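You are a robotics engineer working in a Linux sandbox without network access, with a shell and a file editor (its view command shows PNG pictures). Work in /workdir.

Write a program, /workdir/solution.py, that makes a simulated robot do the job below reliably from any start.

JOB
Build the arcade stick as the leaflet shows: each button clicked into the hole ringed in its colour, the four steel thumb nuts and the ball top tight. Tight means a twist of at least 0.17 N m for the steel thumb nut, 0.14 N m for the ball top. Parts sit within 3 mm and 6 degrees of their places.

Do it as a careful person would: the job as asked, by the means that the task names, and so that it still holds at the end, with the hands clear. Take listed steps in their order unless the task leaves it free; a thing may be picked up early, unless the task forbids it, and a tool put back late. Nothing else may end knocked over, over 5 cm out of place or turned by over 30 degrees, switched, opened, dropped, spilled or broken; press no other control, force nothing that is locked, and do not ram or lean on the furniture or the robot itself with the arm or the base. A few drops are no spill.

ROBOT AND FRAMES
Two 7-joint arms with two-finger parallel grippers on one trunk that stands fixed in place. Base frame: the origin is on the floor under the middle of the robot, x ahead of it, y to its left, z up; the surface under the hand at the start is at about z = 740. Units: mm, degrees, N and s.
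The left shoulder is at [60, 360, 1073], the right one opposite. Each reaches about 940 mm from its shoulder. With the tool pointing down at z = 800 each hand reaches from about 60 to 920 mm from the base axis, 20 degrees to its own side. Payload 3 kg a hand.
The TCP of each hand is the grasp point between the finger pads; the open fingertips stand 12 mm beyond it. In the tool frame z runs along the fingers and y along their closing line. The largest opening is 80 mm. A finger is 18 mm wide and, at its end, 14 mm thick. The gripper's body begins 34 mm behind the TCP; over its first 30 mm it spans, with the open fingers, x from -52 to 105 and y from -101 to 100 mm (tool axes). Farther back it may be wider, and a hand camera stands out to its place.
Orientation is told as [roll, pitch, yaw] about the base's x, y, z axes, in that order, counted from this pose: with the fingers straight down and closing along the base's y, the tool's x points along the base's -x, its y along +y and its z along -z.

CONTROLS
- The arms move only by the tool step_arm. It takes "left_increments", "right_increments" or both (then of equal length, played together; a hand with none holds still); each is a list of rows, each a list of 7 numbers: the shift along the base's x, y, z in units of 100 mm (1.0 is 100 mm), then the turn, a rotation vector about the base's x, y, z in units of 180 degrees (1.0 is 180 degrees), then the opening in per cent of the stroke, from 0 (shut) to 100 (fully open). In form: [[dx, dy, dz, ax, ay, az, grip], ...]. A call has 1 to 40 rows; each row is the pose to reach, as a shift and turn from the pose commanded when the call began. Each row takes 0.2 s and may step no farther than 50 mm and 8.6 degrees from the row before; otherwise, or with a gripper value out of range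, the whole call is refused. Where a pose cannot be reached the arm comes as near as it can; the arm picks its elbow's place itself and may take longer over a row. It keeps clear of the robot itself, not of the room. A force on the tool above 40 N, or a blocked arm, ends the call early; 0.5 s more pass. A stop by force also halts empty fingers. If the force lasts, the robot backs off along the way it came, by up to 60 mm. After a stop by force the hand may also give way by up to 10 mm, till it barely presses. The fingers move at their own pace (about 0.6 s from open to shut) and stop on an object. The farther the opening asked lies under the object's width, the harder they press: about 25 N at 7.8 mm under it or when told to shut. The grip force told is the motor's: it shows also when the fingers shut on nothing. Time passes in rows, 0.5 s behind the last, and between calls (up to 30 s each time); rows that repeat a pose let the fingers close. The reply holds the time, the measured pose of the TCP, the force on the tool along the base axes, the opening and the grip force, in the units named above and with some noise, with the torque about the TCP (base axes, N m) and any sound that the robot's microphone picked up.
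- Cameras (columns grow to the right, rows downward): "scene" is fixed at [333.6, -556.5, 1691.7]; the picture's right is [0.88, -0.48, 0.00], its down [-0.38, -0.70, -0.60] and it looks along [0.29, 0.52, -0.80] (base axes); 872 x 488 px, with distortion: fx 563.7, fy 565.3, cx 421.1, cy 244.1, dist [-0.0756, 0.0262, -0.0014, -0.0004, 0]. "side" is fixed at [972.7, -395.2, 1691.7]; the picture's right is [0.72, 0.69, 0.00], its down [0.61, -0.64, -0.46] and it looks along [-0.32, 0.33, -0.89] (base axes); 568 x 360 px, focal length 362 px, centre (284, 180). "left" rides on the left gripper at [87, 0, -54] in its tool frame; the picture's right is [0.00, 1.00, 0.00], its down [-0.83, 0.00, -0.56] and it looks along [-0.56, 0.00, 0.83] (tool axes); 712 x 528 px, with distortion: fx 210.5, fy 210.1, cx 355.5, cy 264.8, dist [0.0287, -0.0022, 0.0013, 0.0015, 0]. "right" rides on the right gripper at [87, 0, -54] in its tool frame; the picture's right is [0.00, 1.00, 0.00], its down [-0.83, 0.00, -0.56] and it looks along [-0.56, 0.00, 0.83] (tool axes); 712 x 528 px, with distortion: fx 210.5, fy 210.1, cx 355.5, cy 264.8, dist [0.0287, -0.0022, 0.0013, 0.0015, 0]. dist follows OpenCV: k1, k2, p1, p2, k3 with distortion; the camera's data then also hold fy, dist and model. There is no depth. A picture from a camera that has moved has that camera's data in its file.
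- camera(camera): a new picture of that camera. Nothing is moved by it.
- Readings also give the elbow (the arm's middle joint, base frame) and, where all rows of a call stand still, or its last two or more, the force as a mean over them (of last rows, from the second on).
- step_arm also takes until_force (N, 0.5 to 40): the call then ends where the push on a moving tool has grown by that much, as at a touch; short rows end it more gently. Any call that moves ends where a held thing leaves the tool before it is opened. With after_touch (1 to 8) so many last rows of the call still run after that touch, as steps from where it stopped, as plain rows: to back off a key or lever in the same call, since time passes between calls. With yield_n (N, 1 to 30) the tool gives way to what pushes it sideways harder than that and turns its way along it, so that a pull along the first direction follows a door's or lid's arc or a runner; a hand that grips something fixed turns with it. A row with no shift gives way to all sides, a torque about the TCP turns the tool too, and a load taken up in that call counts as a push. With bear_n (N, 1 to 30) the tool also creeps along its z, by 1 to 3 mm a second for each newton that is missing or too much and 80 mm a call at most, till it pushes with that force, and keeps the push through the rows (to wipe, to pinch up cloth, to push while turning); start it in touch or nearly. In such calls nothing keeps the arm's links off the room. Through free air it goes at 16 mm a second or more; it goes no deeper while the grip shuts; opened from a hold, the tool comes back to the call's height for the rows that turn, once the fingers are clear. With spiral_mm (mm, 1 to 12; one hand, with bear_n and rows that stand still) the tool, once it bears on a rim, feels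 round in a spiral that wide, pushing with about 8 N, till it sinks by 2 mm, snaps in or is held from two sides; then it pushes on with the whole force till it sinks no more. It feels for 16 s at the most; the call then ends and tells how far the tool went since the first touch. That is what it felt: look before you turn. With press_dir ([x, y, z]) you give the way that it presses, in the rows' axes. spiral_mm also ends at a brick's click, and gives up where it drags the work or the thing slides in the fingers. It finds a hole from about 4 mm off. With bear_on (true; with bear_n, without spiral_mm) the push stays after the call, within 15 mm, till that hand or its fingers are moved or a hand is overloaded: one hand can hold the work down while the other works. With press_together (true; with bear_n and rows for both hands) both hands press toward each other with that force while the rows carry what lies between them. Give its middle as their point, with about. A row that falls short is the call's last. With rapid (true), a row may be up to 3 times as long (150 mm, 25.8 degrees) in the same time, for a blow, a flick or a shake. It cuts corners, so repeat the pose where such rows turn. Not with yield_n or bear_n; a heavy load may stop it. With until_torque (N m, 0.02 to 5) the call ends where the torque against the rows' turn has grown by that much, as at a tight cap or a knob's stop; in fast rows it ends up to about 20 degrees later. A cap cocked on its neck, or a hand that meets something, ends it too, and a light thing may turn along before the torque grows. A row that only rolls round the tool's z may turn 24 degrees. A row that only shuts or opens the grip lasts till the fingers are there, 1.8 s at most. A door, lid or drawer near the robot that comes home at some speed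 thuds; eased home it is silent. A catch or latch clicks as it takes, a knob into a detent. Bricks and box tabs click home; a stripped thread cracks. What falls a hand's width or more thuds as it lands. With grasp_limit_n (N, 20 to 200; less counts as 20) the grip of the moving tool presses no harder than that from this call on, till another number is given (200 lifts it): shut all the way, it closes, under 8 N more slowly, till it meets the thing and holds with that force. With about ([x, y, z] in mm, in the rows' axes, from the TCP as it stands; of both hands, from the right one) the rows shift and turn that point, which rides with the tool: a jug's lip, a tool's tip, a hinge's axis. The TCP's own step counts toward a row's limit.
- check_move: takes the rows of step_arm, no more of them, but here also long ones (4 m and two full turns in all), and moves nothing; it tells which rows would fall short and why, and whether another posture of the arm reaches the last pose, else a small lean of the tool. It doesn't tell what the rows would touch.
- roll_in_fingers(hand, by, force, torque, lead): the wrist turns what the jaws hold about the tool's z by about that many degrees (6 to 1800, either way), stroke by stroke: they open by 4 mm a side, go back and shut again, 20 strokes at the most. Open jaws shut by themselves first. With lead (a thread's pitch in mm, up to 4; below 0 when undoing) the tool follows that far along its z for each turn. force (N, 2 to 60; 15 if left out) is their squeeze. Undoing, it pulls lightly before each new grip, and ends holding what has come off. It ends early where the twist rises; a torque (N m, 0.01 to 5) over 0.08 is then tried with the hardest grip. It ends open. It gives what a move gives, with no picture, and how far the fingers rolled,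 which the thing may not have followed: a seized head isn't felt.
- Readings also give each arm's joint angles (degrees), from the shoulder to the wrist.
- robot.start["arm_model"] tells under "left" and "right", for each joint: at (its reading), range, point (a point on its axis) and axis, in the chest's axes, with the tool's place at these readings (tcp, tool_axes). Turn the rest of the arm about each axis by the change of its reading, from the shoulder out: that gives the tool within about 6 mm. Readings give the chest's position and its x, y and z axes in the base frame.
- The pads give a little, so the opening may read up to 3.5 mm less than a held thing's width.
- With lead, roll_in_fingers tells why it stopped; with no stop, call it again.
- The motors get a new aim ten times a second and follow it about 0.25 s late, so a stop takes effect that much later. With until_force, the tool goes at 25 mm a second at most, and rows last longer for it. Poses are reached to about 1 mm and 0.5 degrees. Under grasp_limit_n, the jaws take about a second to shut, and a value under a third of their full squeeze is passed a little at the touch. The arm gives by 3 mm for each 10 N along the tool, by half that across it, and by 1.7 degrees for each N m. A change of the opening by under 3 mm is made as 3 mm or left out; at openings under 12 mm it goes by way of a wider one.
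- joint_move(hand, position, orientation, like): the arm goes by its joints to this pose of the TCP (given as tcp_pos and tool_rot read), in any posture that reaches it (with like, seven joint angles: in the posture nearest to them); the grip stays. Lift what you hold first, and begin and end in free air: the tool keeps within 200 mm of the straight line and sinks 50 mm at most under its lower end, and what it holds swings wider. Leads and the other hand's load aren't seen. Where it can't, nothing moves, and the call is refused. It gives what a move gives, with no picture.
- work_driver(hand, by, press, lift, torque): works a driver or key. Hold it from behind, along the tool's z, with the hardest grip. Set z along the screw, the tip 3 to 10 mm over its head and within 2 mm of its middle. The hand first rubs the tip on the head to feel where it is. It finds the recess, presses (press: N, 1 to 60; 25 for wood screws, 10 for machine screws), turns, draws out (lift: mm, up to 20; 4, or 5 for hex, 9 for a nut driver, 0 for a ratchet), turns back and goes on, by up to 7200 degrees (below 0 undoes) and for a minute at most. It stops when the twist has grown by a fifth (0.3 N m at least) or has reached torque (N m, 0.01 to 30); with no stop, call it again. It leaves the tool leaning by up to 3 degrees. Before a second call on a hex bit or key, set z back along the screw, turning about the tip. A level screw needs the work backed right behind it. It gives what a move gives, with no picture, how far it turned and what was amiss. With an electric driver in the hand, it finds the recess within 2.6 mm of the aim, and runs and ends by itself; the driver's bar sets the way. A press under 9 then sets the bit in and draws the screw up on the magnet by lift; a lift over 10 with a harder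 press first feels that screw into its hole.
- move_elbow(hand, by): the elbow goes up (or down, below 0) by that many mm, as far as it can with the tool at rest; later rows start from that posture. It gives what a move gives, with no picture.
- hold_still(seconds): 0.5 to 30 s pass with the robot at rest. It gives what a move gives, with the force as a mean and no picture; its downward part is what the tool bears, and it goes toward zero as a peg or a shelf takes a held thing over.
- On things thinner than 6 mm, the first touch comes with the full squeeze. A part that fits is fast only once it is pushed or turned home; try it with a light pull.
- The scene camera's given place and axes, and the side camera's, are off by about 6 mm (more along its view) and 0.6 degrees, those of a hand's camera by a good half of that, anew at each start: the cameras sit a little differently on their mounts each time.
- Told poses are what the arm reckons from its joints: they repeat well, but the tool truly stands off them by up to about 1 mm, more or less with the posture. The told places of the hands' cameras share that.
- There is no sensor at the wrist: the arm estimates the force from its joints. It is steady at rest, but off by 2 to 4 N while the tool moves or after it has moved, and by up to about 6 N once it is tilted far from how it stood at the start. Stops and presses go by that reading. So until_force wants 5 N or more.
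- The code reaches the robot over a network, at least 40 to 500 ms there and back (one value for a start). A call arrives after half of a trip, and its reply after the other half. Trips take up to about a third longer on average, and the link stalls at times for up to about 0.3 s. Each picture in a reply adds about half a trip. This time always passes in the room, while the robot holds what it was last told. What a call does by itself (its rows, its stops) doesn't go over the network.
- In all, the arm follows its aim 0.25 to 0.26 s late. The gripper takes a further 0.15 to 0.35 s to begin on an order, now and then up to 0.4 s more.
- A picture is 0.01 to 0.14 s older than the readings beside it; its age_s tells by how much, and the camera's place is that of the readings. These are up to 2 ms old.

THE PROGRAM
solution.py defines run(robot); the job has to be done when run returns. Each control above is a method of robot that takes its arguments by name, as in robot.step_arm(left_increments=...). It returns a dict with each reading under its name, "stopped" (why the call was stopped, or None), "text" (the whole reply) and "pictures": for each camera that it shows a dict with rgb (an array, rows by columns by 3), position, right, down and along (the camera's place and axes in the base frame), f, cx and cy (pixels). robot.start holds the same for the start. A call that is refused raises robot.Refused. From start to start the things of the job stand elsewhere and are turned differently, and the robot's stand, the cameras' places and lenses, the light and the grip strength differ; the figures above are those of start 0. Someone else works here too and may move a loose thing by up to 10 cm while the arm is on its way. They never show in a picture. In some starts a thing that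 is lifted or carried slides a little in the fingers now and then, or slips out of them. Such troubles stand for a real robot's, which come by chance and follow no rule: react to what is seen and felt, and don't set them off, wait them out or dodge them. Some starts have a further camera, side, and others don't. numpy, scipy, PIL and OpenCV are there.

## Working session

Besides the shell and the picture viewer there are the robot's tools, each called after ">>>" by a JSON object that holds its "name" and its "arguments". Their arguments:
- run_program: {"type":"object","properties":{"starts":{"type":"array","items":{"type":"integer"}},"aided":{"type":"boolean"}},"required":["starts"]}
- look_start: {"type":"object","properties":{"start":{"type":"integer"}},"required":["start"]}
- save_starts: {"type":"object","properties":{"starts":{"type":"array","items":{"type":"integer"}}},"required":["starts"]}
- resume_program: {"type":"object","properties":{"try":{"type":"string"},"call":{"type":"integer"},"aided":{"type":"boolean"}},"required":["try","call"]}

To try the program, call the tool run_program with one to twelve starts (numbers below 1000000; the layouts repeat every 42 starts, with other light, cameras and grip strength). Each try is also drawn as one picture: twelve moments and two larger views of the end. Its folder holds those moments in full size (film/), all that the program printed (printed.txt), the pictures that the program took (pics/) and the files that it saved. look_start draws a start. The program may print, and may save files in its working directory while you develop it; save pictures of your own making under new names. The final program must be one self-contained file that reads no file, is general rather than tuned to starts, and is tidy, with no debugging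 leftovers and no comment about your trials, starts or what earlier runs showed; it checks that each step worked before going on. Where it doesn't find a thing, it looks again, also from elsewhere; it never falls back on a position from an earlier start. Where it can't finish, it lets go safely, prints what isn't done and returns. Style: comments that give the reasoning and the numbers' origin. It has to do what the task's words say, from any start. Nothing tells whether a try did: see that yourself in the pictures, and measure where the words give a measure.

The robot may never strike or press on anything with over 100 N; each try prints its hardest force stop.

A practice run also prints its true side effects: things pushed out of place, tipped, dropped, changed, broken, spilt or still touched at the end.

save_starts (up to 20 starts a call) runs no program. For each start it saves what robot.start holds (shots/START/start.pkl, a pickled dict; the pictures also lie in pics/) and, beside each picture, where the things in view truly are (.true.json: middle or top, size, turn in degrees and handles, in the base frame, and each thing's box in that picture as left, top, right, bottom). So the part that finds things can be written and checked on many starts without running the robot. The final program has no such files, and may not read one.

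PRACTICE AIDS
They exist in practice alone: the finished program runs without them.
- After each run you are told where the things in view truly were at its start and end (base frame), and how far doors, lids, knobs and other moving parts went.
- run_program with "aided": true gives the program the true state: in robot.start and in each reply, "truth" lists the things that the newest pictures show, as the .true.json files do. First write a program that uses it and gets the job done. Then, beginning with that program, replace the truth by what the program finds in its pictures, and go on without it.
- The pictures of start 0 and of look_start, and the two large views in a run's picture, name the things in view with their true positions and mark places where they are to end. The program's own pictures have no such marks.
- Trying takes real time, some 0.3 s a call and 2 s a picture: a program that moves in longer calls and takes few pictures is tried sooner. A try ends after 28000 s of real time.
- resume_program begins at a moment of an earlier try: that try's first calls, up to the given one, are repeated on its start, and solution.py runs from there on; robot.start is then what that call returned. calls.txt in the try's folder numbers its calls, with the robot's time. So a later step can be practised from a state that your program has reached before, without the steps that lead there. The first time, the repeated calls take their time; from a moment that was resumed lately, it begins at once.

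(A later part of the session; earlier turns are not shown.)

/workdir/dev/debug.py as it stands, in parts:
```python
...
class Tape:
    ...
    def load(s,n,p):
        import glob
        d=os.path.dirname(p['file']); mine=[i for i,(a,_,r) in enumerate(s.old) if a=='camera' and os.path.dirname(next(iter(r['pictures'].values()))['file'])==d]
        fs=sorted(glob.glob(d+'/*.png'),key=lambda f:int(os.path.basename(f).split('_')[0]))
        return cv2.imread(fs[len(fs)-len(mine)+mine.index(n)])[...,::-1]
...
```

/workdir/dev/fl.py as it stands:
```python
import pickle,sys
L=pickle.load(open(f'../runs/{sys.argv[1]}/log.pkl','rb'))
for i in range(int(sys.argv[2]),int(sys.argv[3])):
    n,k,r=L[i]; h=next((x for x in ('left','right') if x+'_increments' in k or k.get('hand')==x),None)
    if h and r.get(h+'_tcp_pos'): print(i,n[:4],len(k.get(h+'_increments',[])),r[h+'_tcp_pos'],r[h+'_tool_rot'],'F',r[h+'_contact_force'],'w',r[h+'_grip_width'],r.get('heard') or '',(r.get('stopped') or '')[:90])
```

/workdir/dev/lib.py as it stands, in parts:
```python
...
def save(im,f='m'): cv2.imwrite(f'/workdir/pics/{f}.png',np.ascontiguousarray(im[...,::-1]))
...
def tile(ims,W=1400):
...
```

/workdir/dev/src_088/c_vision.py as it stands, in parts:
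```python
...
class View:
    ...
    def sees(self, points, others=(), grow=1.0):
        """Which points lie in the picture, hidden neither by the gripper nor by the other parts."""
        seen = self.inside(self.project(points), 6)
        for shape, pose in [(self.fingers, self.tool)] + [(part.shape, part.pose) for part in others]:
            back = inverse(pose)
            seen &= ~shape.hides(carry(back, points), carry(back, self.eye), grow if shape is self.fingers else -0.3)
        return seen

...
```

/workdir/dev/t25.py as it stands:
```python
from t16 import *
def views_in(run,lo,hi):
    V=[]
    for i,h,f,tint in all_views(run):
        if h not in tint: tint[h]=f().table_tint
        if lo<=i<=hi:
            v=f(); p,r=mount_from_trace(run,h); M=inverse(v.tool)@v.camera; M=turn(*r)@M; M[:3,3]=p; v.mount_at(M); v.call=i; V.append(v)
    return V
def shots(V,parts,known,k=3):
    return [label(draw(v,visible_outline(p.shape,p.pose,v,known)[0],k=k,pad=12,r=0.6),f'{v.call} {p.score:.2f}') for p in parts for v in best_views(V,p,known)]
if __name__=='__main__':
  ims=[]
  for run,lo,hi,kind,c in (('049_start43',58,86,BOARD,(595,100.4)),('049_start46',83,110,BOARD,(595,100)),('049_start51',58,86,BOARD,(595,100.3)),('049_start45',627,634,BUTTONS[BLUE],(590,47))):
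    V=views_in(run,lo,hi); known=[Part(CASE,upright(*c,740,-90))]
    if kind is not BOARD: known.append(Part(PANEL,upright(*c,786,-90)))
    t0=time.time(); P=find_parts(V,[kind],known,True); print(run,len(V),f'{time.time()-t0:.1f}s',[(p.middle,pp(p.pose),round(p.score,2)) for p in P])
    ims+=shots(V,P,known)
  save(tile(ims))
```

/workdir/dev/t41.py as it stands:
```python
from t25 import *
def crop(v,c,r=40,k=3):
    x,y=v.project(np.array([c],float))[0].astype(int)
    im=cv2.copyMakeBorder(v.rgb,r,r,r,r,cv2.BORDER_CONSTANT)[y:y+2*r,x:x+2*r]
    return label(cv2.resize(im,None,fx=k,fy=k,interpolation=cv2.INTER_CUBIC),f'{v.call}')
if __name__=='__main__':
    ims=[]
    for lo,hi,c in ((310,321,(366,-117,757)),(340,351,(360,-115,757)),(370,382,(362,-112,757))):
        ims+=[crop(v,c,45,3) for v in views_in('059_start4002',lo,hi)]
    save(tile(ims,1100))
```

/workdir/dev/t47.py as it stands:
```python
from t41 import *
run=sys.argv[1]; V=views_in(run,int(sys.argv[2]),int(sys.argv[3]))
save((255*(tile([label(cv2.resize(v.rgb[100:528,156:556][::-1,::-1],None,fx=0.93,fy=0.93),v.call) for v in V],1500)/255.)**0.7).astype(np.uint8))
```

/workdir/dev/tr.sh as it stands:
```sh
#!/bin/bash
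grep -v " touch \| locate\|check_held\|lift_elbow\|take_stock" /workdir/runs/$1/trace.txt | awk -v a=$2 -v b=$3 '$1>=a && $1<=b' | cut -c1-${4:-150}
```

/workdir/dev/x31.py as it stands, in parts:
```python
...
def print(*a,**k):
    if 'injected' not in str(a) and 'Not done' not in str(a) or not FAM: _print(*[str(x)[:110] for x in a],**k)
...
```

```bash
cd /workdir/dev; for s in 4 7 13; do python3 - <<EOF
import json,glob
seen={}
for f in glob.glob('/workdir/shots/$s/pics/*.true.json'):
    d=json.load(open(f))
    items=d if isinstance(d,list) else d.get('things',d)
    for it in items:
        n=it.get('name') if isinstance(it,dict) else it
        if any(k in n for k in ('washer','board','sleeve','encoder')): seen[n]=it
print($s)
for n,it in seen.items(): print('  ',{k:v for k,v in it.items() if k!='box'} if isinstance(it,dict) else it)
EOF
done; for r in 033_start7 034_start13 034_start4 034_start7 035_start7 036_start7 037_start7 038_start7 049_start46 086_start130; do echo "== $r"; head -8 ../runs/$r/printed.txt | cut -c1-200; done; ./tr.sh 086_start130 0 100 200
```

```text
4
   {'name': 'encoder board', 'centre': [747.0, -74.0, 756.0], 'size': [80.0, 36.0, 12.0], 'yaw': -159.0, 'tilt': 22, 'foot_top_z': [740.0, 772.0]}
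   {'name': 'shaft sleeve', 'centre': [513.0, -171.0, 757.0], 'size': [14.0, 14.0, 35.0], 'yaw': 85.0, 'tilt': 0, 'foot_top_z': [740.0, 775.0]}
   {'name': 'dust washer', 'centre': [745.0, -50.0, 760.0], 'size': [38.0, 38.0, 2.0], 'yaw': -98.0, 'tilt': 18, 'foot_top_z': [752.0, 768.0]}
7
   {'name': 'encoder board', 'centre': [744.0, -265.0, 762.0], 'size': [80.0, 36.0, 12.0], 'yaw': -88.0, 'tilt': 2, 'foot_top_z': [755.0, 769.0]}
   {'name': 'shaft sleeve', 'centre': [776.0, -420.0, 757.0], 'size': [14.0, 14.0, 35.0], 'yaw': 64.0, 'tilt': 0, 'foot_top_z': [740.0, 775.0]}
   {'name': 'dust washer', 'centre': [734.0, -230.0, 758.0], 'size': [38.0, 38.0, 2.0], 'yaw': -90.0, 'tilt': 1, 'foot_top_z': [757.0, 760.0]}
13
   {'name': 'encoder board', 'centre': [739.0, -128.0, 764.0], 'size': [80.0, 36.0, 12.0], 'yaw': -70.0, 'tilt': 4, 'foot_top_z': [755.0, 773.0]}
   {'name': 'shaft sleeve', 'centre': [706.0, 104.0, 757.0], 'size': [14.0, 14.0, 35.0], 'yaw': -16.0, 'tilt': 0, 'foot_top_z': [740.0, 775.0]}
   {'name': 'dust washer', 'centre': [741.0, -87.0, 758.0], 'size': [38.0, 38.0, 2.0], 'yaw': -88.0, 'tilt': 4, 'foot_top_z': [755.0, 761.0]}
== 033_start7
board: the board does not go in; trying again
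board: there is no way to grasp the board; trying again
Not done: the right arm was stopped on its way: the arm fell short
^^^^^^^^^^
  File "solution.py", line 885, in move
    raise Trouble(f"the {self.name} arm was stopped on its way: {why}")
<run_path>.Trouble: the right arm was stopped on its way: the arm fell short

== 034_start13
Not done: the board does not go in
calls 153 real 176 cpu 25
== 034_start4
Not done: the fingers met something on their way down to the board
calls 78 real 156 cpu 37
== 034_start7
Not done: the board is jammed on the tray, and the other hand can't get there
calls 64 real 151 cpu 32
== 035_start7
(365.2,0.4,768.0) y92.0 t1.5 (330.2,559.8,1080.4) y-0.1 t0.1
0 True (354.0,190.0,759.0) y-90.0 t0.0 [ 0.  0. -1.] [-0.  1.  0.]
press [352.6 189.9 758.3] [1.1 0.4 0.3]
2 [364.8  -1.5 770. ] [-0.5 -0.6  7.5] 34.8
4 [365.4  -4.1 770. ] [ 0.3 -1.1  2.9] 34.8
6 [365.4  -5.6 770.1] [-1.7 -0.7  3.6] 34.8
9 [364.6  -8.5 770. ] [ 0.1 -0.3 -0.1] 34.8
12 [365.  -11.9 770. ] [ 0.6 -1.   0.5] 34.8
== 036_start7
(365.2,0.4,768.0) y92.0 t1.5 (330.2,559.8,1080.4) y-0.1 t0.1
0 True (354.0,190.0,759.0) y-90.0 t0.0 [ 0.  0. -1.] [-0.  1.  0.]
time_s: 157.4
left_tcp_pos: [353.5, 189.7, 758.5]
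left_tool_rot: [0.0, 0.0, -90.1]
left_contact_force: [0.2, 0.0, 6.1]
left_moment: [0.09, 0.23, 0.12]
left_grip_width: 3.8
== 037_start7
(365.2,0.4,768.0) y92.0 t1.5 (330.2,559.8,1080.4) y-0.1 t0.1
-20 True (354.0,194.4,758.2) y-90.0 t20.0 [ 0.   -0.34 -0.94] [-0.    0.94 -0.34]
stopped in row 10 (left hand): the force on the tool changed by as much as was asked; the commanded pose now lies on the row's line, as far along as the tool got
None .8
right_finger_force: 44.6
right_joint angles: [10.2, 30.9, 33.1, 136.8, -47.6, 24.6, -7.2]
right_elbow: [270.0, -276.2, 1309.1]
left joints allow a turn about the tool's z of: [50.0, -360.0]
== 038_start7
(365.2,0.4,768.0) y92.0 t1.5 (330.2,559.8,1080.4) y-0.1 t0.1
-20 True (354.0,194.4,758.2) y-90.0 t20.0 [ 0.   -0.34 -0.94] [-0.    0.94 -0.34]
stopped in row 10 (left hand): the force on the tool changed by as much as was asked; the commanded pose now lies on the row's line, as far along as the tool got
press [354.2 194.2 760. ] [-2.4  5.2 27.5]
0 [364.7 -31.4 783.2] [ 0.4 -1.5  1.6] stopped in row 12 (right hand): the force on the tool passed its limit at 40 N (the readings are from after the stop); the commanded pose is now the measured one
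2 [365.4 -31.5 781.8] [-0.1  1.5  2.1] stopped in row 5 (right hand): the force on the tool passed its limit at 40 N (the readings are from after the stop); the commanded pose is now the measured one
4 [366.  -32.  781.7] [0.5 2.3 3.6] stopped in row 5 (right hand): the force on the tool passed its limit at 40 N (the readings are from after the stop); the commanded pose is now the measured one
6 [365.6 -32.9 777.8] [ 1.1 -0.4  1.2] stopped in row 5 (right hand): the force on the tool passed its limit at 40 N (the readings are from after the stop); the commanded pose is now the measured one
== 049_start46
board: the board has slipped out of the fingers
Stopped: no loose board is to be seen.
Not done, still to be set in: 1 x panel, 1 x board, 1 x lever, 2 x red button, 2 x yellow button, 2 x blue button, 2 x white button, 2 x black button, 1 x ball top, 4 x thumb nut, 1 x sleeve, 1 x wash
calls 185 real 284 cpu 53
== 086_start130
Stopped: the board is jammed with the washer on its peg, and must not be forced.
Not done, still to be set in: 1 x panel, 1 x board, 1 x lever, 2 x red button, 2 x yellow button, 2 x blue button, 2 x white button, 2 x black button, 1 x ball top, 4 x thumb nut, 1 x sleeve, 1 x wash
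calls 62 real 210 cpu 31
49 74s survey case (594.9,101.2,740.0) y-89.8 t0.0 mounts [ 86.76   1.9  -56.74][-0.01 -0.    0.16] [ 86.3   -0.96 -53.2 ][0.27 0.03 0.07]
52 106s best_grasp board mounting=True right cost 6.1 w43.2 at (742.5,-65.7,770.0) y-68.1 t26.5 to (576.2,56.1,769.7) y0.2 t5.0
55 112s follow (747.2,-72.1,750.4) y-158.4 t21.6 0.92 e0.92 True
57 115s follow (747.2,-72.1,750.4) y-158.4 t21.6 0.91 e0.91 True
57 115s pick TROUBLE the board is jammed with the washer on its peg, and must not be forced
57 115s mount TROUBLE the board is jammed with the washer on its peg, and must not be forced
```

```bash
cd /workdir/dev; for r in 019_start4 025_start4 025_start7 025_start13 034_start4; do echo "== $r"; head -12 ../runs/$r/printed.txt | cut -c1-200; done; ./tr.sh 025_start4 0 130 200 2>/dev/null | head -30; ./tr.sh 034_start4 0 130 200 | head -20; python3 t47.py 086_start130 50 62
```

```text
== 019_start4
== 025_start4
== 025_start7
== 025_start13
== 034_start4
Not done: the fingers met something on their way down to the board
calls 78 real 156 cpu 37
68 118s survey case (594.9,100.5,740.1) y-90.0 t0.2 mounts [ 87.19  -0.96 -56.9 ][ 0.33 -0.24 -0.01] [ 85.44  -1.74 -51.3 ][0.05 0.31 0.09]
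68 118s best_grasp board mounting=True none
70 135s best_grasp board mounting=False right cost 6.0 w36.6 at (727.8,-81.0,758.8) y17.9 t2.1 to (373.7,141.4,758.7) y107.9 t2.1
72 140s follow (746.4,-71.9,750.4) y-158.3 t21.9 0.93 True
74 143s follow (746.4,-71.9,750.4) y-158.4 t20.7 0.80 True
77 149s pick TROUBLE the fingers met something on their way down to the board
77 149s mount TROUBLE the fingers met something on their way down to the board
```

View /workdir/pics/m.png

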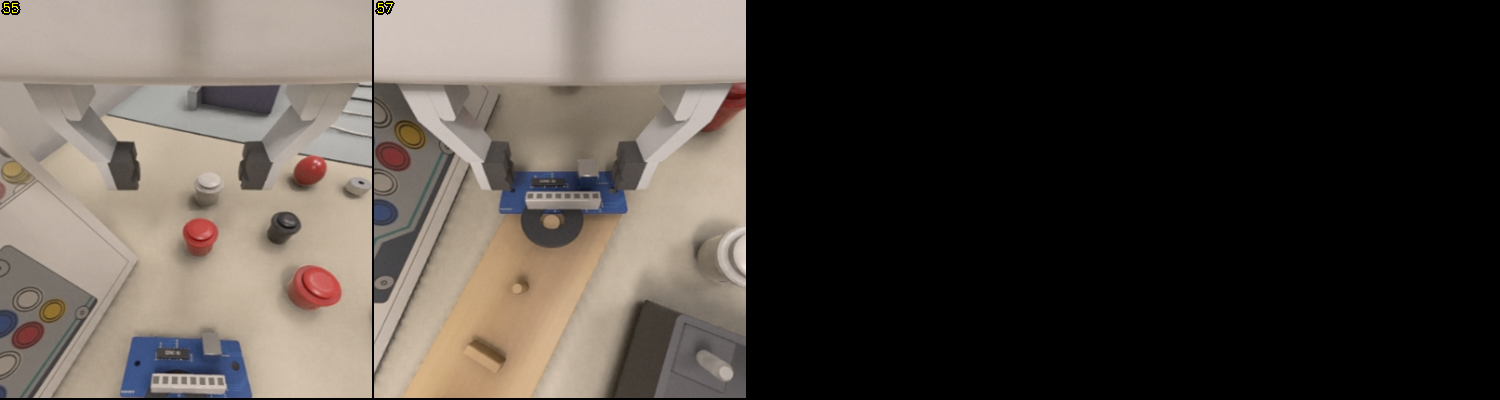

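```bash
cd /workdir/dev; ./tr.sh 049_start46 0 130 220 | head -30; python3 fl.py 049_start46 68 86; cat debug.py | head -90
```

```text
68 132s search done
68 132s survey case (595.1,100.1,739.9) y-90.0 t0.1 mounts [ 88.23  -2.07 -55.7 ][-0.1   0.12 -0.25] [ 92.86   0.31 -56.07][0.19 0.01 0.45]
68 132s best_grasp board mounting=True none
70 146s best_grasp board mounting=False right cost 5.8 w46.6 at (723.4,-83.9,760.4) y61.4 t5.4 to (361.7,134.4,757.2) y121.4 t5.6
72 152s follow (747.2,-71.4,749.9) y-158.3 t21.7 0.96 True
74 155s follow (747.1,-71.4,749.8) y-158.3 t21.6 0.87 True
80 165s pick ok
82 170s STOP step_arm stopped in row 13 (right hand): the held thing left the tool; the commanded pose is now the measured one
82 170s put_down TROUBLE the board has slipped out of the fingers
82 170s mount TROUBLE the board has slipped out of the fingers
112 219s search done
112 219s recover done
69 step 14 [329.6, 559.8, 1080.2] [-0.1, -0.2, 0.2] F [-0.7, -1.1, 0.6] w 80.0  
71 step 22 [765.4, -8.0, 849.6] [2.2, -4.9, 61.3] F [-0.4, 1.0, 0.5] w 55.7  
73 step 11 [723.4, -85.9, 784.3] [2.2, -4.9, 61.3] F [-0.2, 0.4, 1.4] w 55.7  
75 step 2 [723.4, -85.9, 784.3] [2.2, -4.9, 61.3] F [-0.2, 0.4, 1.3] w 55.7  
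76 step 2 [723.1, -84.9, 784.4] [2.2, -4.9, 61.3] F [-0.1, -0.3, 1.6] w 55.7  
77 step 12 [723.0, -83.0, 759.8] [2.2, -4.9, 61.3] F [1.4, -0.1, 2.6] w 55.7  
78 step 4 [723.3, -83.1, 760.8] [2.1, -4.8, 61.3] F [2.2, -0.8, 4.3] w 46.2  
80 step 7 [724.9, -100.5, 760.6] [2.2, -4.9, 61.2] F [1.0, 0.4, 1.9] w 46.2  
81 step 4 [724.7, -100.8, 786.2] [2.2, -4.9, 61.3] F [1.8, 0.6, 1.4] w 46.2  
82 step 25 [524.7, 24.1, 829.3] [-3.3, -1.9, 93.2] F [0.4, 0.8, -0.2] w 4.5  stopped in row 13 (right hand): the held thing left the tool; the commanded pose is now th
83 step 4 [524.6, 24.1, 829.3] [-3.2, -1.9, 93.2] F [1.0, -0.7, 0.8] w 12.0  
84 step 4 [524.4, 24.1, 854.1] [-3.3, -1.9, 93.2] F [0.6, -0.2, 1.9] w 12.0  
85 step 16 [626.3, 46.6, 869.8] [-0.1, 0.1, 0.0] F [1.4, 0.0, 1.2] w 78.8  


# ================= DEBUG (dev only)
import pickle, sys, time, traceback, os
np.set_printoptions(precision=2,suppress=True,linewidth=220)
def pp(T): return f'({T[0,3]:.1f},{T[1,3]:.1f},{T[2,3]:.1f}) y{yaw_of(T if T[2,2]>0 else T@DOWN):.1f} t{tilt_of(T if T[2,2]>0 else T@DOWN):.1f}'
class Done(BaseException): pass
class Tape:
    """logs the calls; the first ones may be answered from an earlier run's log"""
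    def __init__(s,robot,src=None,upto=0):
        s.r=robot; s.src=src; s.upto=upto; s.Refused=robot.Refused if robot else RuntimeError
        s.old=pickle.load(open(src+'/log.pkl','rb')) if src else None
        s.start=s.fill(0) if src else robot.start
        s.log=[('start',{},s.old[0][2] if src else s.strip(s.start,0))]
    def strip(s,r,n):
        r=dict(r); r['pictures']={k:{**{a:b for a,b in p.items() if a!='rgb'},'file':f'{os.getcwd()}/pics/{n:03d}_{k}.png'} for k,p in r.get('pictures',{}).items()}; return r
    def fill(s,n):
        r=dict(s.old[n][2]); r['pictures']={k:{**p,'rgb':s.load(n,p) if n else None} for k,p in r['pictures'].items()}; return r
    def load(s,n,p):
        import glob
        d=os.path.dirname(p['file']); mine=[i for i,(a,_,r) in enumerate(s.old) if a=='camera' and os.path.dirname(next(iter(r['pictures'].values()))['file'])==d]
        fs=sorted(glob.glob(d+'/*.png'),key=lambda f:int(os.path.basename(f).split('_')[0]))
        return cv2.imread(fs[len(fs)-len(mine)+mine.index(n)])[...,::-1]
    def __getattr__(s,name):
        def g(**k):
            n=len(s.log)
            if s.src and n<=s.upto:
                if n>=len(s.old): raise Done('end of tape')
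                if s.old[n][0]!=name: raise Done(f'tape differs at {n}: {s.old[n][0]} vs {name}')
                s.log.append(s.old[n]); return s.fill(n)
            if s.r is None: raise Done('end')
            if time.process_time()>CAP: print('CPU CAP'); raise Done('cpu cap')
            r=getattr(s.r,name)(**k); s.log.append((name,k,s.strip(r,n)))
            if r.get('stopped') and 'until_force' not in k and 'until_torque' not in k: say('STOP',name,r['stopped'])
            return r
        return g
TAPE=None; TRACE=[]; CAP=800
def say(*a):
    if TAPE is None: return print(*a)
    t=next(r['time_s'] for _,_,r in TAPE.log[::-1] if 'time_s' in r)
    TRACE.append(f'{len(TAPE.log)-1} {t:.0f}s '+' '.join(str(x) for x in a))
    if ECHO: print(TRACE[-1])
ECHO=False
def trace(owner,name,show):
    if not hasattr(owner,name): return
    f=getattr(owner,name)
    def g(*a,**k):
        try: r=f(*a,**k)
        except Trouble as e: say(name,'TROUBLE',e); raise
        try:
            t=show(r,*a,**k)
            if t: say(name,t)
        except Exception as e: say(name,'trace error',repr(e))
        return r
    setattr(owner,name,g)
exec(open('/workdir/dev/traces.py').read())
_run=run
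def run(robot,src=None,upto=0):
    global TAPE
    TAPE=Tape(robot,src or RESUME[0],upto or RESUME[1]); t0=time.time()
    try: _run(TAPE)
    except Done as e: say('DONE',e)
    except Exception: print(traceback.format_exc()[-200:]); say(traceback.format_exc())
    finally:
        if robot:
            pickle.dump(TAPE.log,open('log.pkl','wb')); open('trace.txt','w').write('\n'.join(TRACE)+'\n')
            print('calls',len(TAPE.log),'real',round(time.time()-t0),'cpu',round(time.process_time()))
```

View /workdir/runs/049_start46/film.png

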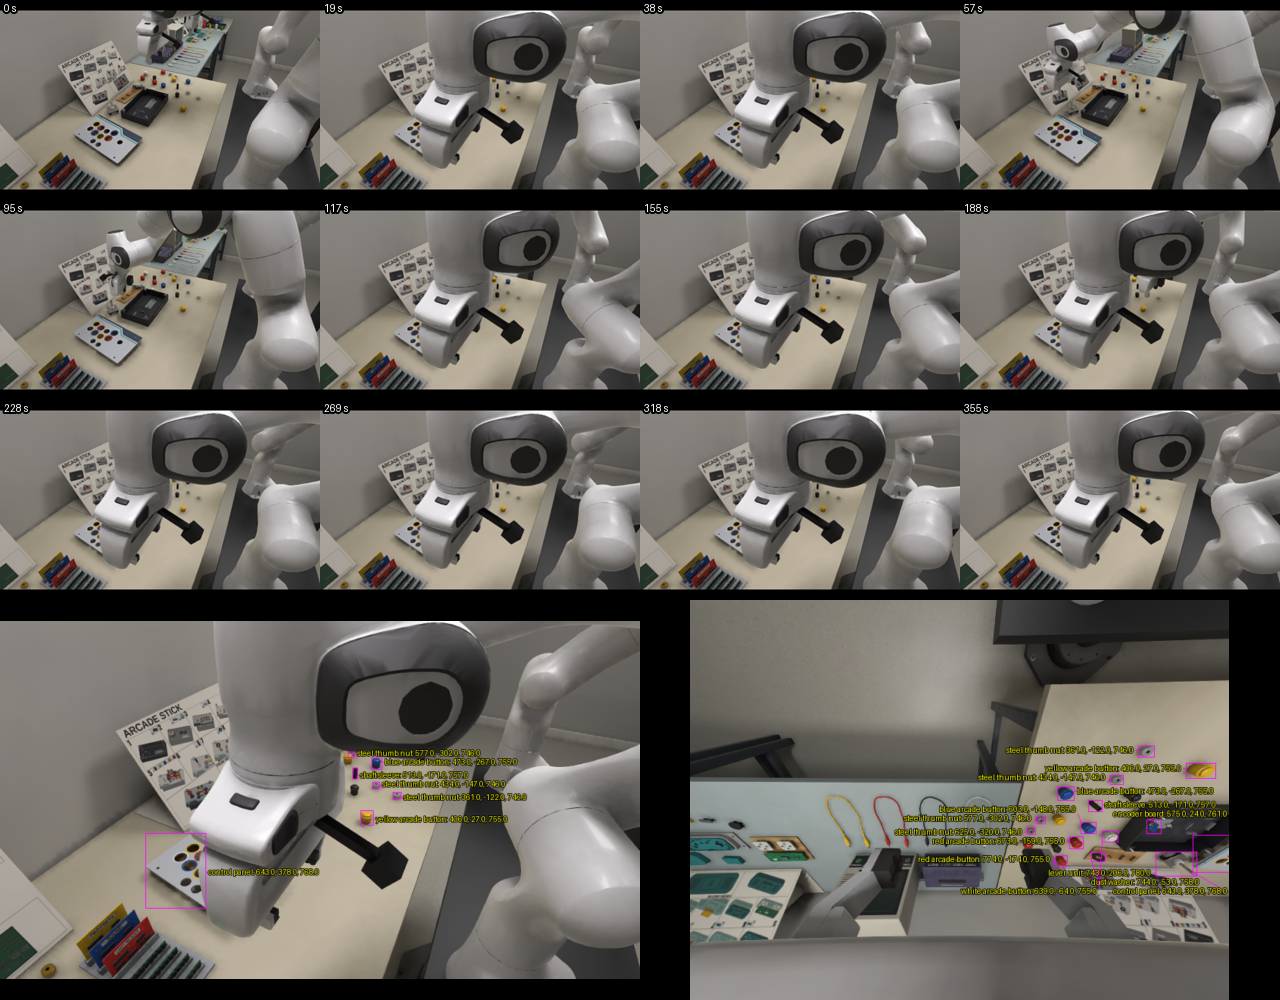

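```bash
cd /workdir/runs; for d in *_start*; do s=${d##*start}; s=${s%%[!0-9]*}; m=$((s%42)); if [ $m = 4 ] || [ $m = 7 ] || [ $m = 13 ]; then echo "$d L$m: $(head -3 $d/printed.txt | cut -c1-130 | tr '\n' '|')"; fi; done
```

```text
019_start4 L4: 
025_start13 L13: 
025_start4 L4: 
025_start7 L7: 
033_start7 L7: board: the board does not go in; trying again|board: there is no way to grasp the board; trying again|Not done: the right arm was stopped on its way: the arm fell short|
034_start13 L13: Not done: the board does not go in|calls 153 real 176 cpu 25|
034_start4 L4: Not done: the fingers met something on their way down to the board|calls 78 real 156 cpu 37|
034_start7 L7: Not done: the board is jammed on the tray, and the other hand can't get there|calls 64 real 151 cpu 32|
035_start7 L7: (365.2,0.4,768.0) y92.0 t1.5 (330.2,559.8,1080.4) y-0.1 t0.1|0 True (354.0,190.0,759.0) y-90.0 t0.0 [ 0.  0. -1.] [-0.  1.  0.]|press [352.6 189.9 758.3] [1.1 0.4 0.3]|
036_start7 L7: (365.2,0.4,768.0) y92.0 t1.5 (330.2,559.8,1080.4) y-0.1 t0.1|0 True (354.0,190.0,759.0) y-90.0 t0.0 [ 0.  0. -1.] [-0.  1.  0.]|time_s: 157.4|
037_start7 L7: (365.2,0.4,768.0) y92.0 t1.5 (330.2,559.8,1080.4) y-0.1 t0.1|-20 True (354.0,194.4,758.2) y-90.0 t20.0 [ 0.   -0.34 -0.94] [-0.    0.94 -0.34]|stopped in row 10 (left hand): the force on the tool changed by as much as was asked; the commanded pose now lies on the row's lin|
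038_start7 L7: (365.2,0.4,768.0) y92.0 t1.5 (330.2,559.8,1080.4) y-0.1 t0.1|-20 True (354.0,194.4,758.2) y-90.0 t20.0 [ 0.   -0.34 -0.94] [-0.    0.94 -0.34]|stopped in row 10 (left hand): the force on the tool changed by as much as was asked; the commanded pose now lies on the row's lin|
049_start46 L4: board: the board has slipped out of the fingers|Stopped: no loose board is to be seen.|Not done, still to be set in: 1 x panel, 1 x board, 1 x lever, 2 x red button, 2 x yellow button, 2 x blue button, 2 x white butto|
059_start5005 L7: board: the fingers met something on their way down to the board|board: the fingers met something on their way down to the board|board: the board has slipped out of the fingers|
059_start5011 L13: board: the board has slipped out of the fingers|e 292, in vstack|    return _nx.concatenate(arrs, 0, dtype=dtype, casting=casting)|
060_start5011 L13: start (726.1,-128.6,773.3) y110.3 t4.0 [ 1.4 -0.3 -0.5] 6.1 encode[739, -128, 764]t4 dust w[741, -86, 758]t4|up0 (725.7,-129.0,783.7) y110.3 t4.2 [ 1.3 -0.2 -1.5] 6.1 encode[738, -129, 774]t4 dust w[740, -87, 768]t4|up1 (725.7,-128.3,793.6) y110.3 t4.2 [ 2.   0.9 -0.8] 6.1 encode[739, -128, 784]t4 dust w[740, -86, 778]t4|
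061_start5011 L13: start (726.1,-128.6,773.3) y110.3 t4.0 [ 1.4 -0.3 -0.5] 6.1 encode[739, -128, 764]t4 dust w[741, -86, 758]t4|(736.3,-20.4,739.6) y93.9 t0.0|23.3|
062_start5011 L13: 23.3|held (731.9,45.9,759.7) y-86.1 t8.1 [-0.7 -0.4  0. ] 23.3 enc[739, -128, 765]t4 dus[741, -83, 759]t4|up0 (726.0,-128.0,776.8) y110.3 t4.0 [ 1.4  1.3 -1.6] 6.1 enc[739, -128, 768]t5 dus[740, -83, 761]t5|
063_start5011 L13: 10.497676215636906|held (733.8,25.7,760.5) y-85.7 t11.9 [ 1.3 -0.8  1.7] 0.0 enc[738, -128, 765]t5 dus[739, -82, 758]t4|out0 (726.4,-137.5,773.7) y110.3 t3.8 [0.7 1.5 0.3] 6.1 enc[739, -137, 765]t5 dus[739, -92, 758]t4|
064_start5011 L13: 23.3|held (731.6,45.4,760.1) y-86.1 t8.3 [ 1.2 -0.5  1.6] [-0.11  0.2   0.01] 23.3 enc[739, -128, 765]t4 dus[764, -61, 748]t0|sw0 (742.1,-131.3,775.4) y129.4 t4.2 [ 2.9  1.3 -0.9] [ 0.05  0.07 -0.7 ] 8.0 enc[754, -128, 767]t4 dus[769, -61, 749]t1|
065_start5011 L13: 23.3|held (731.8,45.6,759.7) y-85.9 t8.2 [0.6 0.1 1.4] [-0.14  0.   -0.03] 23.3 enc[739, -128, 765]t4 dus[739, -83, 758]t4|pry8 (725.7,-129.7,771.2) y110.5 t3.2 [0.6 1.9 2.6] [-0.6   0.2   0.01] 6.1 enc[739, -129, 763]t2 dus[739, -83, 758]t3|
066_start5005 L7: start (731.5,-266.0,770.9) y91.6 t0.3 [ 1.   0.8 -0.6] [-0.13  0.    0.06] 6.2 enc[744, -267, 762]t1y-89 dus[734, -232, 758]t1y-90|23.6|held (733.3,-96.7,759.8) y-90.7 t8.1 [ 2.   0.2 -0.3] [0.15 0.18 0.12] 23.6 enc[744, -266, 763]t2y-88 dus[734, -231, 759]t1y-89|
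067_start5005 L7: down (732.7,-265.7,769.8) y92.4 t0.4 [-5.6 -2.8 20.5] [0.03 0.12 0.12] 6.2 enc[746, -265, 762]t1y-87 dus[735, -230, 758]t0y-88|down (734.5,-265.5,769.4) y92.2 t0.6 [ 0.1 -1.8 18.2] [-0.08  0.03  0.04] 6.2 enc[747, -265, 762]t1y-88 dus[737, -229, 758]t1y-89|out (730.7,-278.6,771.1) y92.4 t0.0 [ 1.  12.9  0.9] [-0.14  0.06  0.  ] 6.2 enc[743, -278, 763]t1y-88 dus[734, -242, 759]t1y-89|
068_start5005 L7: -29.73653836733377 42.027628491181076|begin (745.5,-301.6,788.4) y91.7 t0.1 [ 1.1 -0.1  0.7] [-0.09 -0.01  0.  ] 0.0 enc[744, -266, 763]t2y-88 dus[733, -231, 758]t1y-90|down3 False (746.2,-301.4,769.8) y91.7 t0.4 [-0.6 -1.2  6.4] [-0.08 -0.04  0.13] 0.0 enc[744, -266, 762]t1y-88 dus[733, -231, 758]|
069_start6010 L4: Stopped: end of test.|calls 76 real 110 cpu 30|
069_start6013 L7: FAILED board the board is wedged on the washer's peg, and would take the whole tray along|Stopped: end of test.|calls 56 real 96 cpu 31|
069_start6019 L13: FAILED board the board is wedged on the washer's peg, and would take the whole tray along|Stopped: end of test.|calls 56 real 94 cpu 30|
070_start6010 L4: 0 -39 1.4 -6.3|8 -37 16.2 -7.4|15 -35 25.0 -8.8|
071_start6010 L4: 23.2|(745.6,-52.4,758.4) y-98.4 t16.9 (748.2,-72.7,749.4) y-158.5 t21.3 [ -5.57 -21.69   0.95]|level (743.2,-63.3,772.8) y-68.7 t5.1 [-0.1  0.3 -1. ] 43.1 enc[748, -75, 763]t0y-158 dus[745, -51, 759]t1y-94|
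072_start6010 L4: 23.2|(745.6,-52.4,758.4) y-98.4 t16.9 (748.2,-72.7,749.4) y-158.5 t21.3 [ -5.57 -21.69   0.95]|level (743.1,-60.7,773.3) y-69.0 t4.1 [-0.8 -2.1  1. ] 43.1 enc[748, -74, 766]t7y-158 dus[745, -50, 758]t6y-95|
073_start6010 L4: 5.38588865022383|(745.6,-52.4,758.4) y-98.4 t16.9 (748.2,-72.7,749.4) y-158.5 t21.3 [ -5.57 -21.69   0.95]|level (743.0,-60.9,773.3) y-68.8 t4.2 [-2.  -2.3  0.5] 43.1 enc[748, -74, 765]t7y-158 dus[745, -50, 758]t6y-94|
086_start130 L4: Stopped: the board is jammed with the washer on its peg, and must not be forced.|Not done, still to be set in: 1 x panel, 1 x board, 1 x lever, 2 x red button, 2 x yellow button, 2 x blue button, 2 x white butto|calls 62 real 210 cpu 31|
```

```bash
cd /workdir/runs; for r in 069_start6010 070_start6010 071_start6010 072_start6010 073_start6010; do echo "== $r"; cut -c1-200 $r/printed.txt | head -30; done; cd ../dev; ./tr.sh 069_start6010 0 100 220; sed -n '/^RESUME=/,$p' ../runs/073_start6010/solution.py | head -70
```

```text
== 069_start6010
Stopped: end of test.
calls 76 real 110 cpu 30
== 070_start6010
0 -39 1.4 -6.3
8 -37 16.2 -7.4
15 -35 25.0 -8.8
25 -34 22.3 -11.7
35 -34 3.2 -21.1
23.4
out4 (744.1,-70.7,770.5) y-68.4 t26.4 [-1.7  0.5 -2.6] 43.1 enc[749, -78, 757]t22y-159 dus[746, -54, 762]t22y-95
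out8 (744.3,-74.4,770.3) y-68.4 t26.4 [-2.   0.6 -1.9] 43.1 enc[749, -82, 757]t22y-159 dus[746, -58, 762]t22y-95
out12 (745.3,-77.8,770.4) y-68.4 t26.4 [-1.4  1.9 -1.5] 43.1 enc[750, -85, 757]t22y-159 dus[747, -61, 762]t22y-95
out16 (745.3,-82.1,770.3) y-68.4 t26.4 [-1.8  0.9 -1.3] 43.1 enc[750, -90, 757]t22y-159 dus[747, -65, 762]t22y-95
out20 (745.7,-86.3,770.2) y-68.4 t26.4 [-3.1  0.3 -1.5] 43.1 enc[750, -94, 757]t22y-159 dus[747, -69, 762]t22y-95
out24 (746.6,-90.2,770.2) y-68.4 t26.4 [-1.4  2.3 -1.9] 43.1 enc[751, -98, 757]t22y-159 dus[748, -73, 762]t22y-95
out28 (747.2,-94.7,770.3) y-68.4 t26.4 [-1.   1.5 -1.8] 43.1 enc[752, -102, 757]t22y-159 dus[749, -78, 762]t22y-95
out34 (748.4,-100.3,770.3) y-68.4 t26.4 [-2.4  1.6 -1.7] 43.1 enc[753, -108, 757]t22y-159 dus[750, -84, 762]t22y-95
up (748.4,-100.1,795.4) y-68.4 t26.4 [-1.8  0.3 -3.5] 43.1 enc[753, -108, 782]t22y-159 dus[750, -83, 787]t22y-95
calls 79 real 66 cpu 27
== 071_start6010
23.2
(745.6,-52.4,758.4) y-98.4 t16.9 (748.2,-72.7,749.4) y-158.5 t21.3 [ -5.57 -21.69   0.95]
level (743.2,-63.3,772.8) y-68.7 t5.1 [-0.1  0.3 -1. ] 43.1 enc[748, -75, 763]t0y-158 dus[745, -51, 759]t1y-94
out4 (743.2,-65.6,772.6) y-68.7 t5.2 [-0.9  4.9 -1.9] 43.1 enc[748, -77, 763]t1y-158 dus[745, -53, 759]t1y-94
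out8 (743.3,-67.7,772.2) y-68.6 t5.4 [-1.3  7.3 -2.6] 43.1 enc[748, -79, 762]t1y-158 dus[745, -55, 759]t2y-94
out12 (743.5,-70.2,772.0) y-68.6 t5.5 [-0.9 11.7 -2.3] 43.1 enc[748, -82, 762]t2y-158 dus[745, -57, 759]t2y-94
out16 (743.3,-72.6,772.2) y-68.5 t5.6 [-1.2 12.7 -2.7] 43.1 enc[748, -84, 762]t3y-158 dus[745, -59, 759]t3y-94
out20 (743.5,-75.1,771.9) y-68.4 t5.7 [-0.5 16.  -2.5] 43.1 enc[748, -87, 762]t3y-158 dus[745, -62, 759]t4y-94
out24 (744.5,-79.2,771.9) y-68.4 t5.7 [-0.1 15.7 -1.3] 43.1 enc[749, -91, 762]t4y-158 dus[746, -66, 759]t5y-94
out28 (744.8,-83.4,773.4) y-68.4 t5.8 [-2.4 14.6  0.2] 43.1 enc[749, -94, 763]t5y-158 dus[747, -70, 761]t6y-95
out34 (746.9,-97.9,772.2) y-68.8 t5.1 [-1.2  0.2 -0.8] 43.1 enc[751, -109, 762]t5y-158 dus[749, -84, 760]t6y-95
up (747.1,-97.4,797.5) y-68.8 t5.1 [-0.4 -0.5 -1.8] 43.1 enc[752, -109, 787]t5y-158 dus[749, -84, 785]t6y-95
calls 81 real 67 cpu 26
== 072_start6010
23.2
(745.6,-52.4,758.4) y-98.4 t16.9 (748.2,-72.7,749.4) y-158.5 t21.3 [ -5.57 -21.69   0.95]
level (743.1,-60.7,773.3) y-69.0 t4.1 [-0.8 -2.1  1. ] 43.1 enc[748, -74, 766]t7y-158 dus[745, -50, 758]t6y-95
out8 False [761.1, 78.3, 764.5] (743.6,-65.1,772.6) y-68.9 t3.8 [-0.7  6.1 -0.1] 43.1 enc[748, -78, 764]t4y-158 dus[746, -54, 758]t4y-94
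out16 False [759.8, 74.6, 764.6] (743.5,-70.0,772.0) y-68.6 t3.7 [-1.5 12.3  1.8] 43.1 enc[748, -83, 763]t3y-158 dus[745, -58, 758]t2y-94
out22 False [759.3, 73.0, 764.7] (743.8,-73.7,772.1) y-68.5 t3.6 [-0.4 16.6 -0.1] 43.1 enc[748, -86, 763]t2y-158 dus[745, -62, 758]t2y-94
out28 False [759.5, 72.9, 764.7] (744.9,-79.6,772.3) y-68.4 t3.6 [ 0.1 15.9 -1.3] 43.1 enc[749, -92, 762]t3y-158 dus[746, -67, 758]t3y-95
the board has slipped out of the fingers
end (747.2,-94.5,772.1) y-68.8 t4.3 [0.5 0.3 2.4] 43.1 enc[751, -106, 762]t3y-158 dus[749, -81, 758]t3y-95
calls 75 real 62 cpu 27
== 073_start6010
5.38588865022383
(745.6,-52.4,758.4) y-98.4 t16.9 (748.2,-72.7,749.4) y-158.5 t21.3 [ -5.57 -21.69   0.95]
level (743.0,-60.9,773.3) y-68.8 t4.2 [-2.  -2.3  0.5] 43.1 enc[748, -74, 765]t7y-158 dus[745, -50, 758]t6y-94
out16 [758.7, 62.7, 760.3] (743.8,-71.2,772.0) y-68.6 t3.7 [-0.5  9.7  1.3] 43.1 enc[749, -84, 763]t3y-158 dus[746, -60, 758]t3y-94
out22 [757.8, 59.9, 760.4] (743.7,-74.8,772.1) y-68.5 t3.6 [-1.3 13.4  0.9] 43.1 enc[748, -87, 763]t2y-158 dus[745, -63, 758]t2y-94
out28 [757.2, 57.5, 760.2] (744.3,-78.5,772.0) y-68.3 t3.4 [ 1.3 18.3 -1.7] 43.1 enc[748, -90, 762]t3y-158 dus[746, -65, 758]t3y-95
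out34 [758.8, 63.8, 759.8] (746.6,-92.8,772.7) y-68.7 t4.1 [-1.1 -2.5 -0.7] 43.1 enc[750, -103, 760]t12y-159 dus[747, -78, 760]t12y-97
out40 [759.5, 67.3, 759.7] (747.6,-101.2,770.9) y-68.7 t4.3 [-0.2 -0.8 -1.2] 43.1 enc[751, -111, 758]t12y-159 dus[748, -86, 758]t12y-97
out46 [759.5, 67.3, 759.7] (748.5,-107.1,770.5) y-68.7 t4.3 [-1.7 -0.1 -0.4] 43.1 enc[751, -117, 757]t12y-159 dus[749, -92, 758]t12y-97
out52 [759.5, 67.3, 759.7] (748.9,-112.4,770.4) y-68.7 t4.3 [-0.4 -0.3 -1.7] 43.1 enc[752, -122, 757]t12y-159 dus[750, -97, 757]t12y-97
out58 [759.5, 67.3, 759.7] (749.7,-118.9,770.1) y-68.7 t4.3 [-0.9  0.  -1. ] 43.1 enc[753, -128, 757]t12y-159 dus[750, -103, 757]t12y-97
out64 [759.5, 67.3, 759.7] (750.4,-125.3,770.1) y-68.7 t4.3 [ 0.1  0.1 -0.6] 43.1 enc[753, -135, 757]t12y-159 dus[751, -110, 757]t12y-97
up (750.2,-124.7,795.1) y-68.7 t4.3 [-1.6 -1.1 -1.5] 43.1 enc[753, -134, 782]t12y-159 dus[751, -109, 782]t12y-97
calls 80 real 73 cpu 27
44 76s survey case (595.6,99.9,740.0) y-90.2 t0.1 mounts [ 88.94   0.75 -51.83][ 0.15 -0.32 -0.13] [ 86.08   0.   -55.66][-0.04  0.21 -0.13]
47 107s best_grasp board mounting=True right cost 6.5 w43.2 at (743.2,-67.4,770.1) y-68.0 t26.3 to (576.5,55.0,769.9) y-0.2 t5.0
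49 112s follow (748.0,-72.9,750.1) y-158.4 t21.4 0.92 True
51 115s follow (748.0,-72.9,749.9) y-158.4 t21.4 0.91 True
56 123s fit_held [-16.09  -0.04  14.84] [-3.73 -4.18 89.82] 0.76 w43.1 f29.0
57 126s pick ok
68 146s lower ok
72 152s mount ok
RESUME=('/workdir/runs/069_start6010', 56)

def TR(r):
    t=r.get('truth') or []; t=t['things'] if isinstance(t,dict) else t
    return ' '.join(f"{x['name'][:3]}{[round(c) for c in x['centre']]}t{x['tilt']}y{x['yaw']:.0f}" for x in t if 'centre' in x and any(w in x['name'] for w in ('board','washer','tray','rest')))
def rep(arm,tag):
    print(tag,pp(arm.told()),arm.read('contact_force'),arm.read('grip_width'),TR(arm.reply))
def exp(s,arm,*a):
  try:
    tray=s.known(TRAY); other=next(x for x in s.arms if x is not arm)
    mine=np.concatenate([carry(arm.pose,b.filling(6)) for b in HAND])
    for lean in ():
        tool=tray.pose@upright(66.5,0,19.5,180)@turn(0,-lean,0)@DOWN; print(lean,round(other.overreach(tool)),round(room(tool,36,mine),1),round(room(tool,36,skyline([p for p in s.others(tray)])),1))
    tool=tray.pose@upright(52,0,6+12+1.5,180)@turn(0,-10,0)@DOWN
    s.route(other,raised(tray.pose@shift(60,0,0)@inverse(tray.pose)@tool,100),0)
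    other.move(raised(tool,30),pace=20); print(other.touch(raised(tool,-5),force=8,pace=2))
    W=s.known(WASHER).pose; B=arm.told()@arm.held.pose; print(pp(W),pp(B),carry(inverse(B),W[:3,3]))
    lev=turn(*unit(np.cross(B[:3,2],UP))*(tilt_of(B)+9)); c=W[:3,3]
    arm.move(shift(c[0],c[1]-2,755.5)@lev@shift(*-c)@arm.pose,pace=1,rest=2); rep(arm,'level')
    first=arm.pose; way=unit(((arm.told()@arm.held.pose)[:3,3]-s.peg())[:2])
    for d in (16,22,28,34,40,46,52,58,64):
        arm.move(shift(*d*way,-0.03*d)@first,pace=1,rest=2); rep(arm,f'out{d} {arm.reply[other.name+"_tcp_pos"]}')
    arm.look()
    arm.move(raised(arm.pose,25),pace=4,rest=3); arm.look(); rep(arm,f'up')
  except Trouble as e: print(e); rep(arm,'end')
  raise Done('exp')
Bench.fit_held=exp
```

```bash
cd /workdir/dev; for s in 4 46; do python3 - <<EOF
import json,glob
seen={}
for f in glob.glob('/workdir/shots/$s/pics/*.true.json'):
    d=json.load(open(f))
    items=d if isinstance(d,list) else d.get('things',d)
    for it in items:
        n=it.get('name') if isinstance(it,dict) else it
        if any(k in n for k in ('washer','board','encoder')): seen[n]=it
for n,it in seen.items(): print($s,'  ',{k:v for k,v in it.items() if k!='box'} if isinstance(it,dict) else it)
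EOF
done; cat > t79.py <<'EOF'
from t41 import *
ims=[]
for run,lo,hi in (('049_start46',70,112),('069_start6010',48,58)):
    for v in views_in(run,lo,hi):
        c=(745,-60,757)
        if v.sees(np.array([c],float))[0] and np.linalg.norm(v.eye-c)<260: ims.append(crop(v,c,int(14000/np.linalg.norm(v.eye-c)),np.linalg.norm(v.eye-c)/14000*240))
save(tile(ims,1500))
EOF
python3 t79.py
```

```text
4    {'name': 'encoder board', 'centre': [747.0, -74.0, 756.0], 'size': [80.0, 36.0, 12.0], 'yaw': -159.0, 'tilt': 22, 'foot_top_z': [740.0, 772.0]}
4    {'name': 'dust washer', 'centre': [745.0, -50.0, 760.0], 'size': [38.0, 38.0, 2.0], 'yaw': -98.0, 'tilt': 18, 'foot_top_z': [752.0, 768.0]}
46    {'name': 'encoder board', 'centre': [747.0, -74.0, 756.0], 'size': [80.0, 36.0, 12.0], 'yaw': -159.0, 'tilt': 22, 'foot_top_z': [740.0, 772.0]}
46    {'name': 'dust washer', 'centre': [745.0, -51.0, 760.0], 'size': [38.0, 38.0, 2.0], 'yaw': -98.0, 'tilt': 18, 'foot_top_z': [752.0, 768.0]}
```

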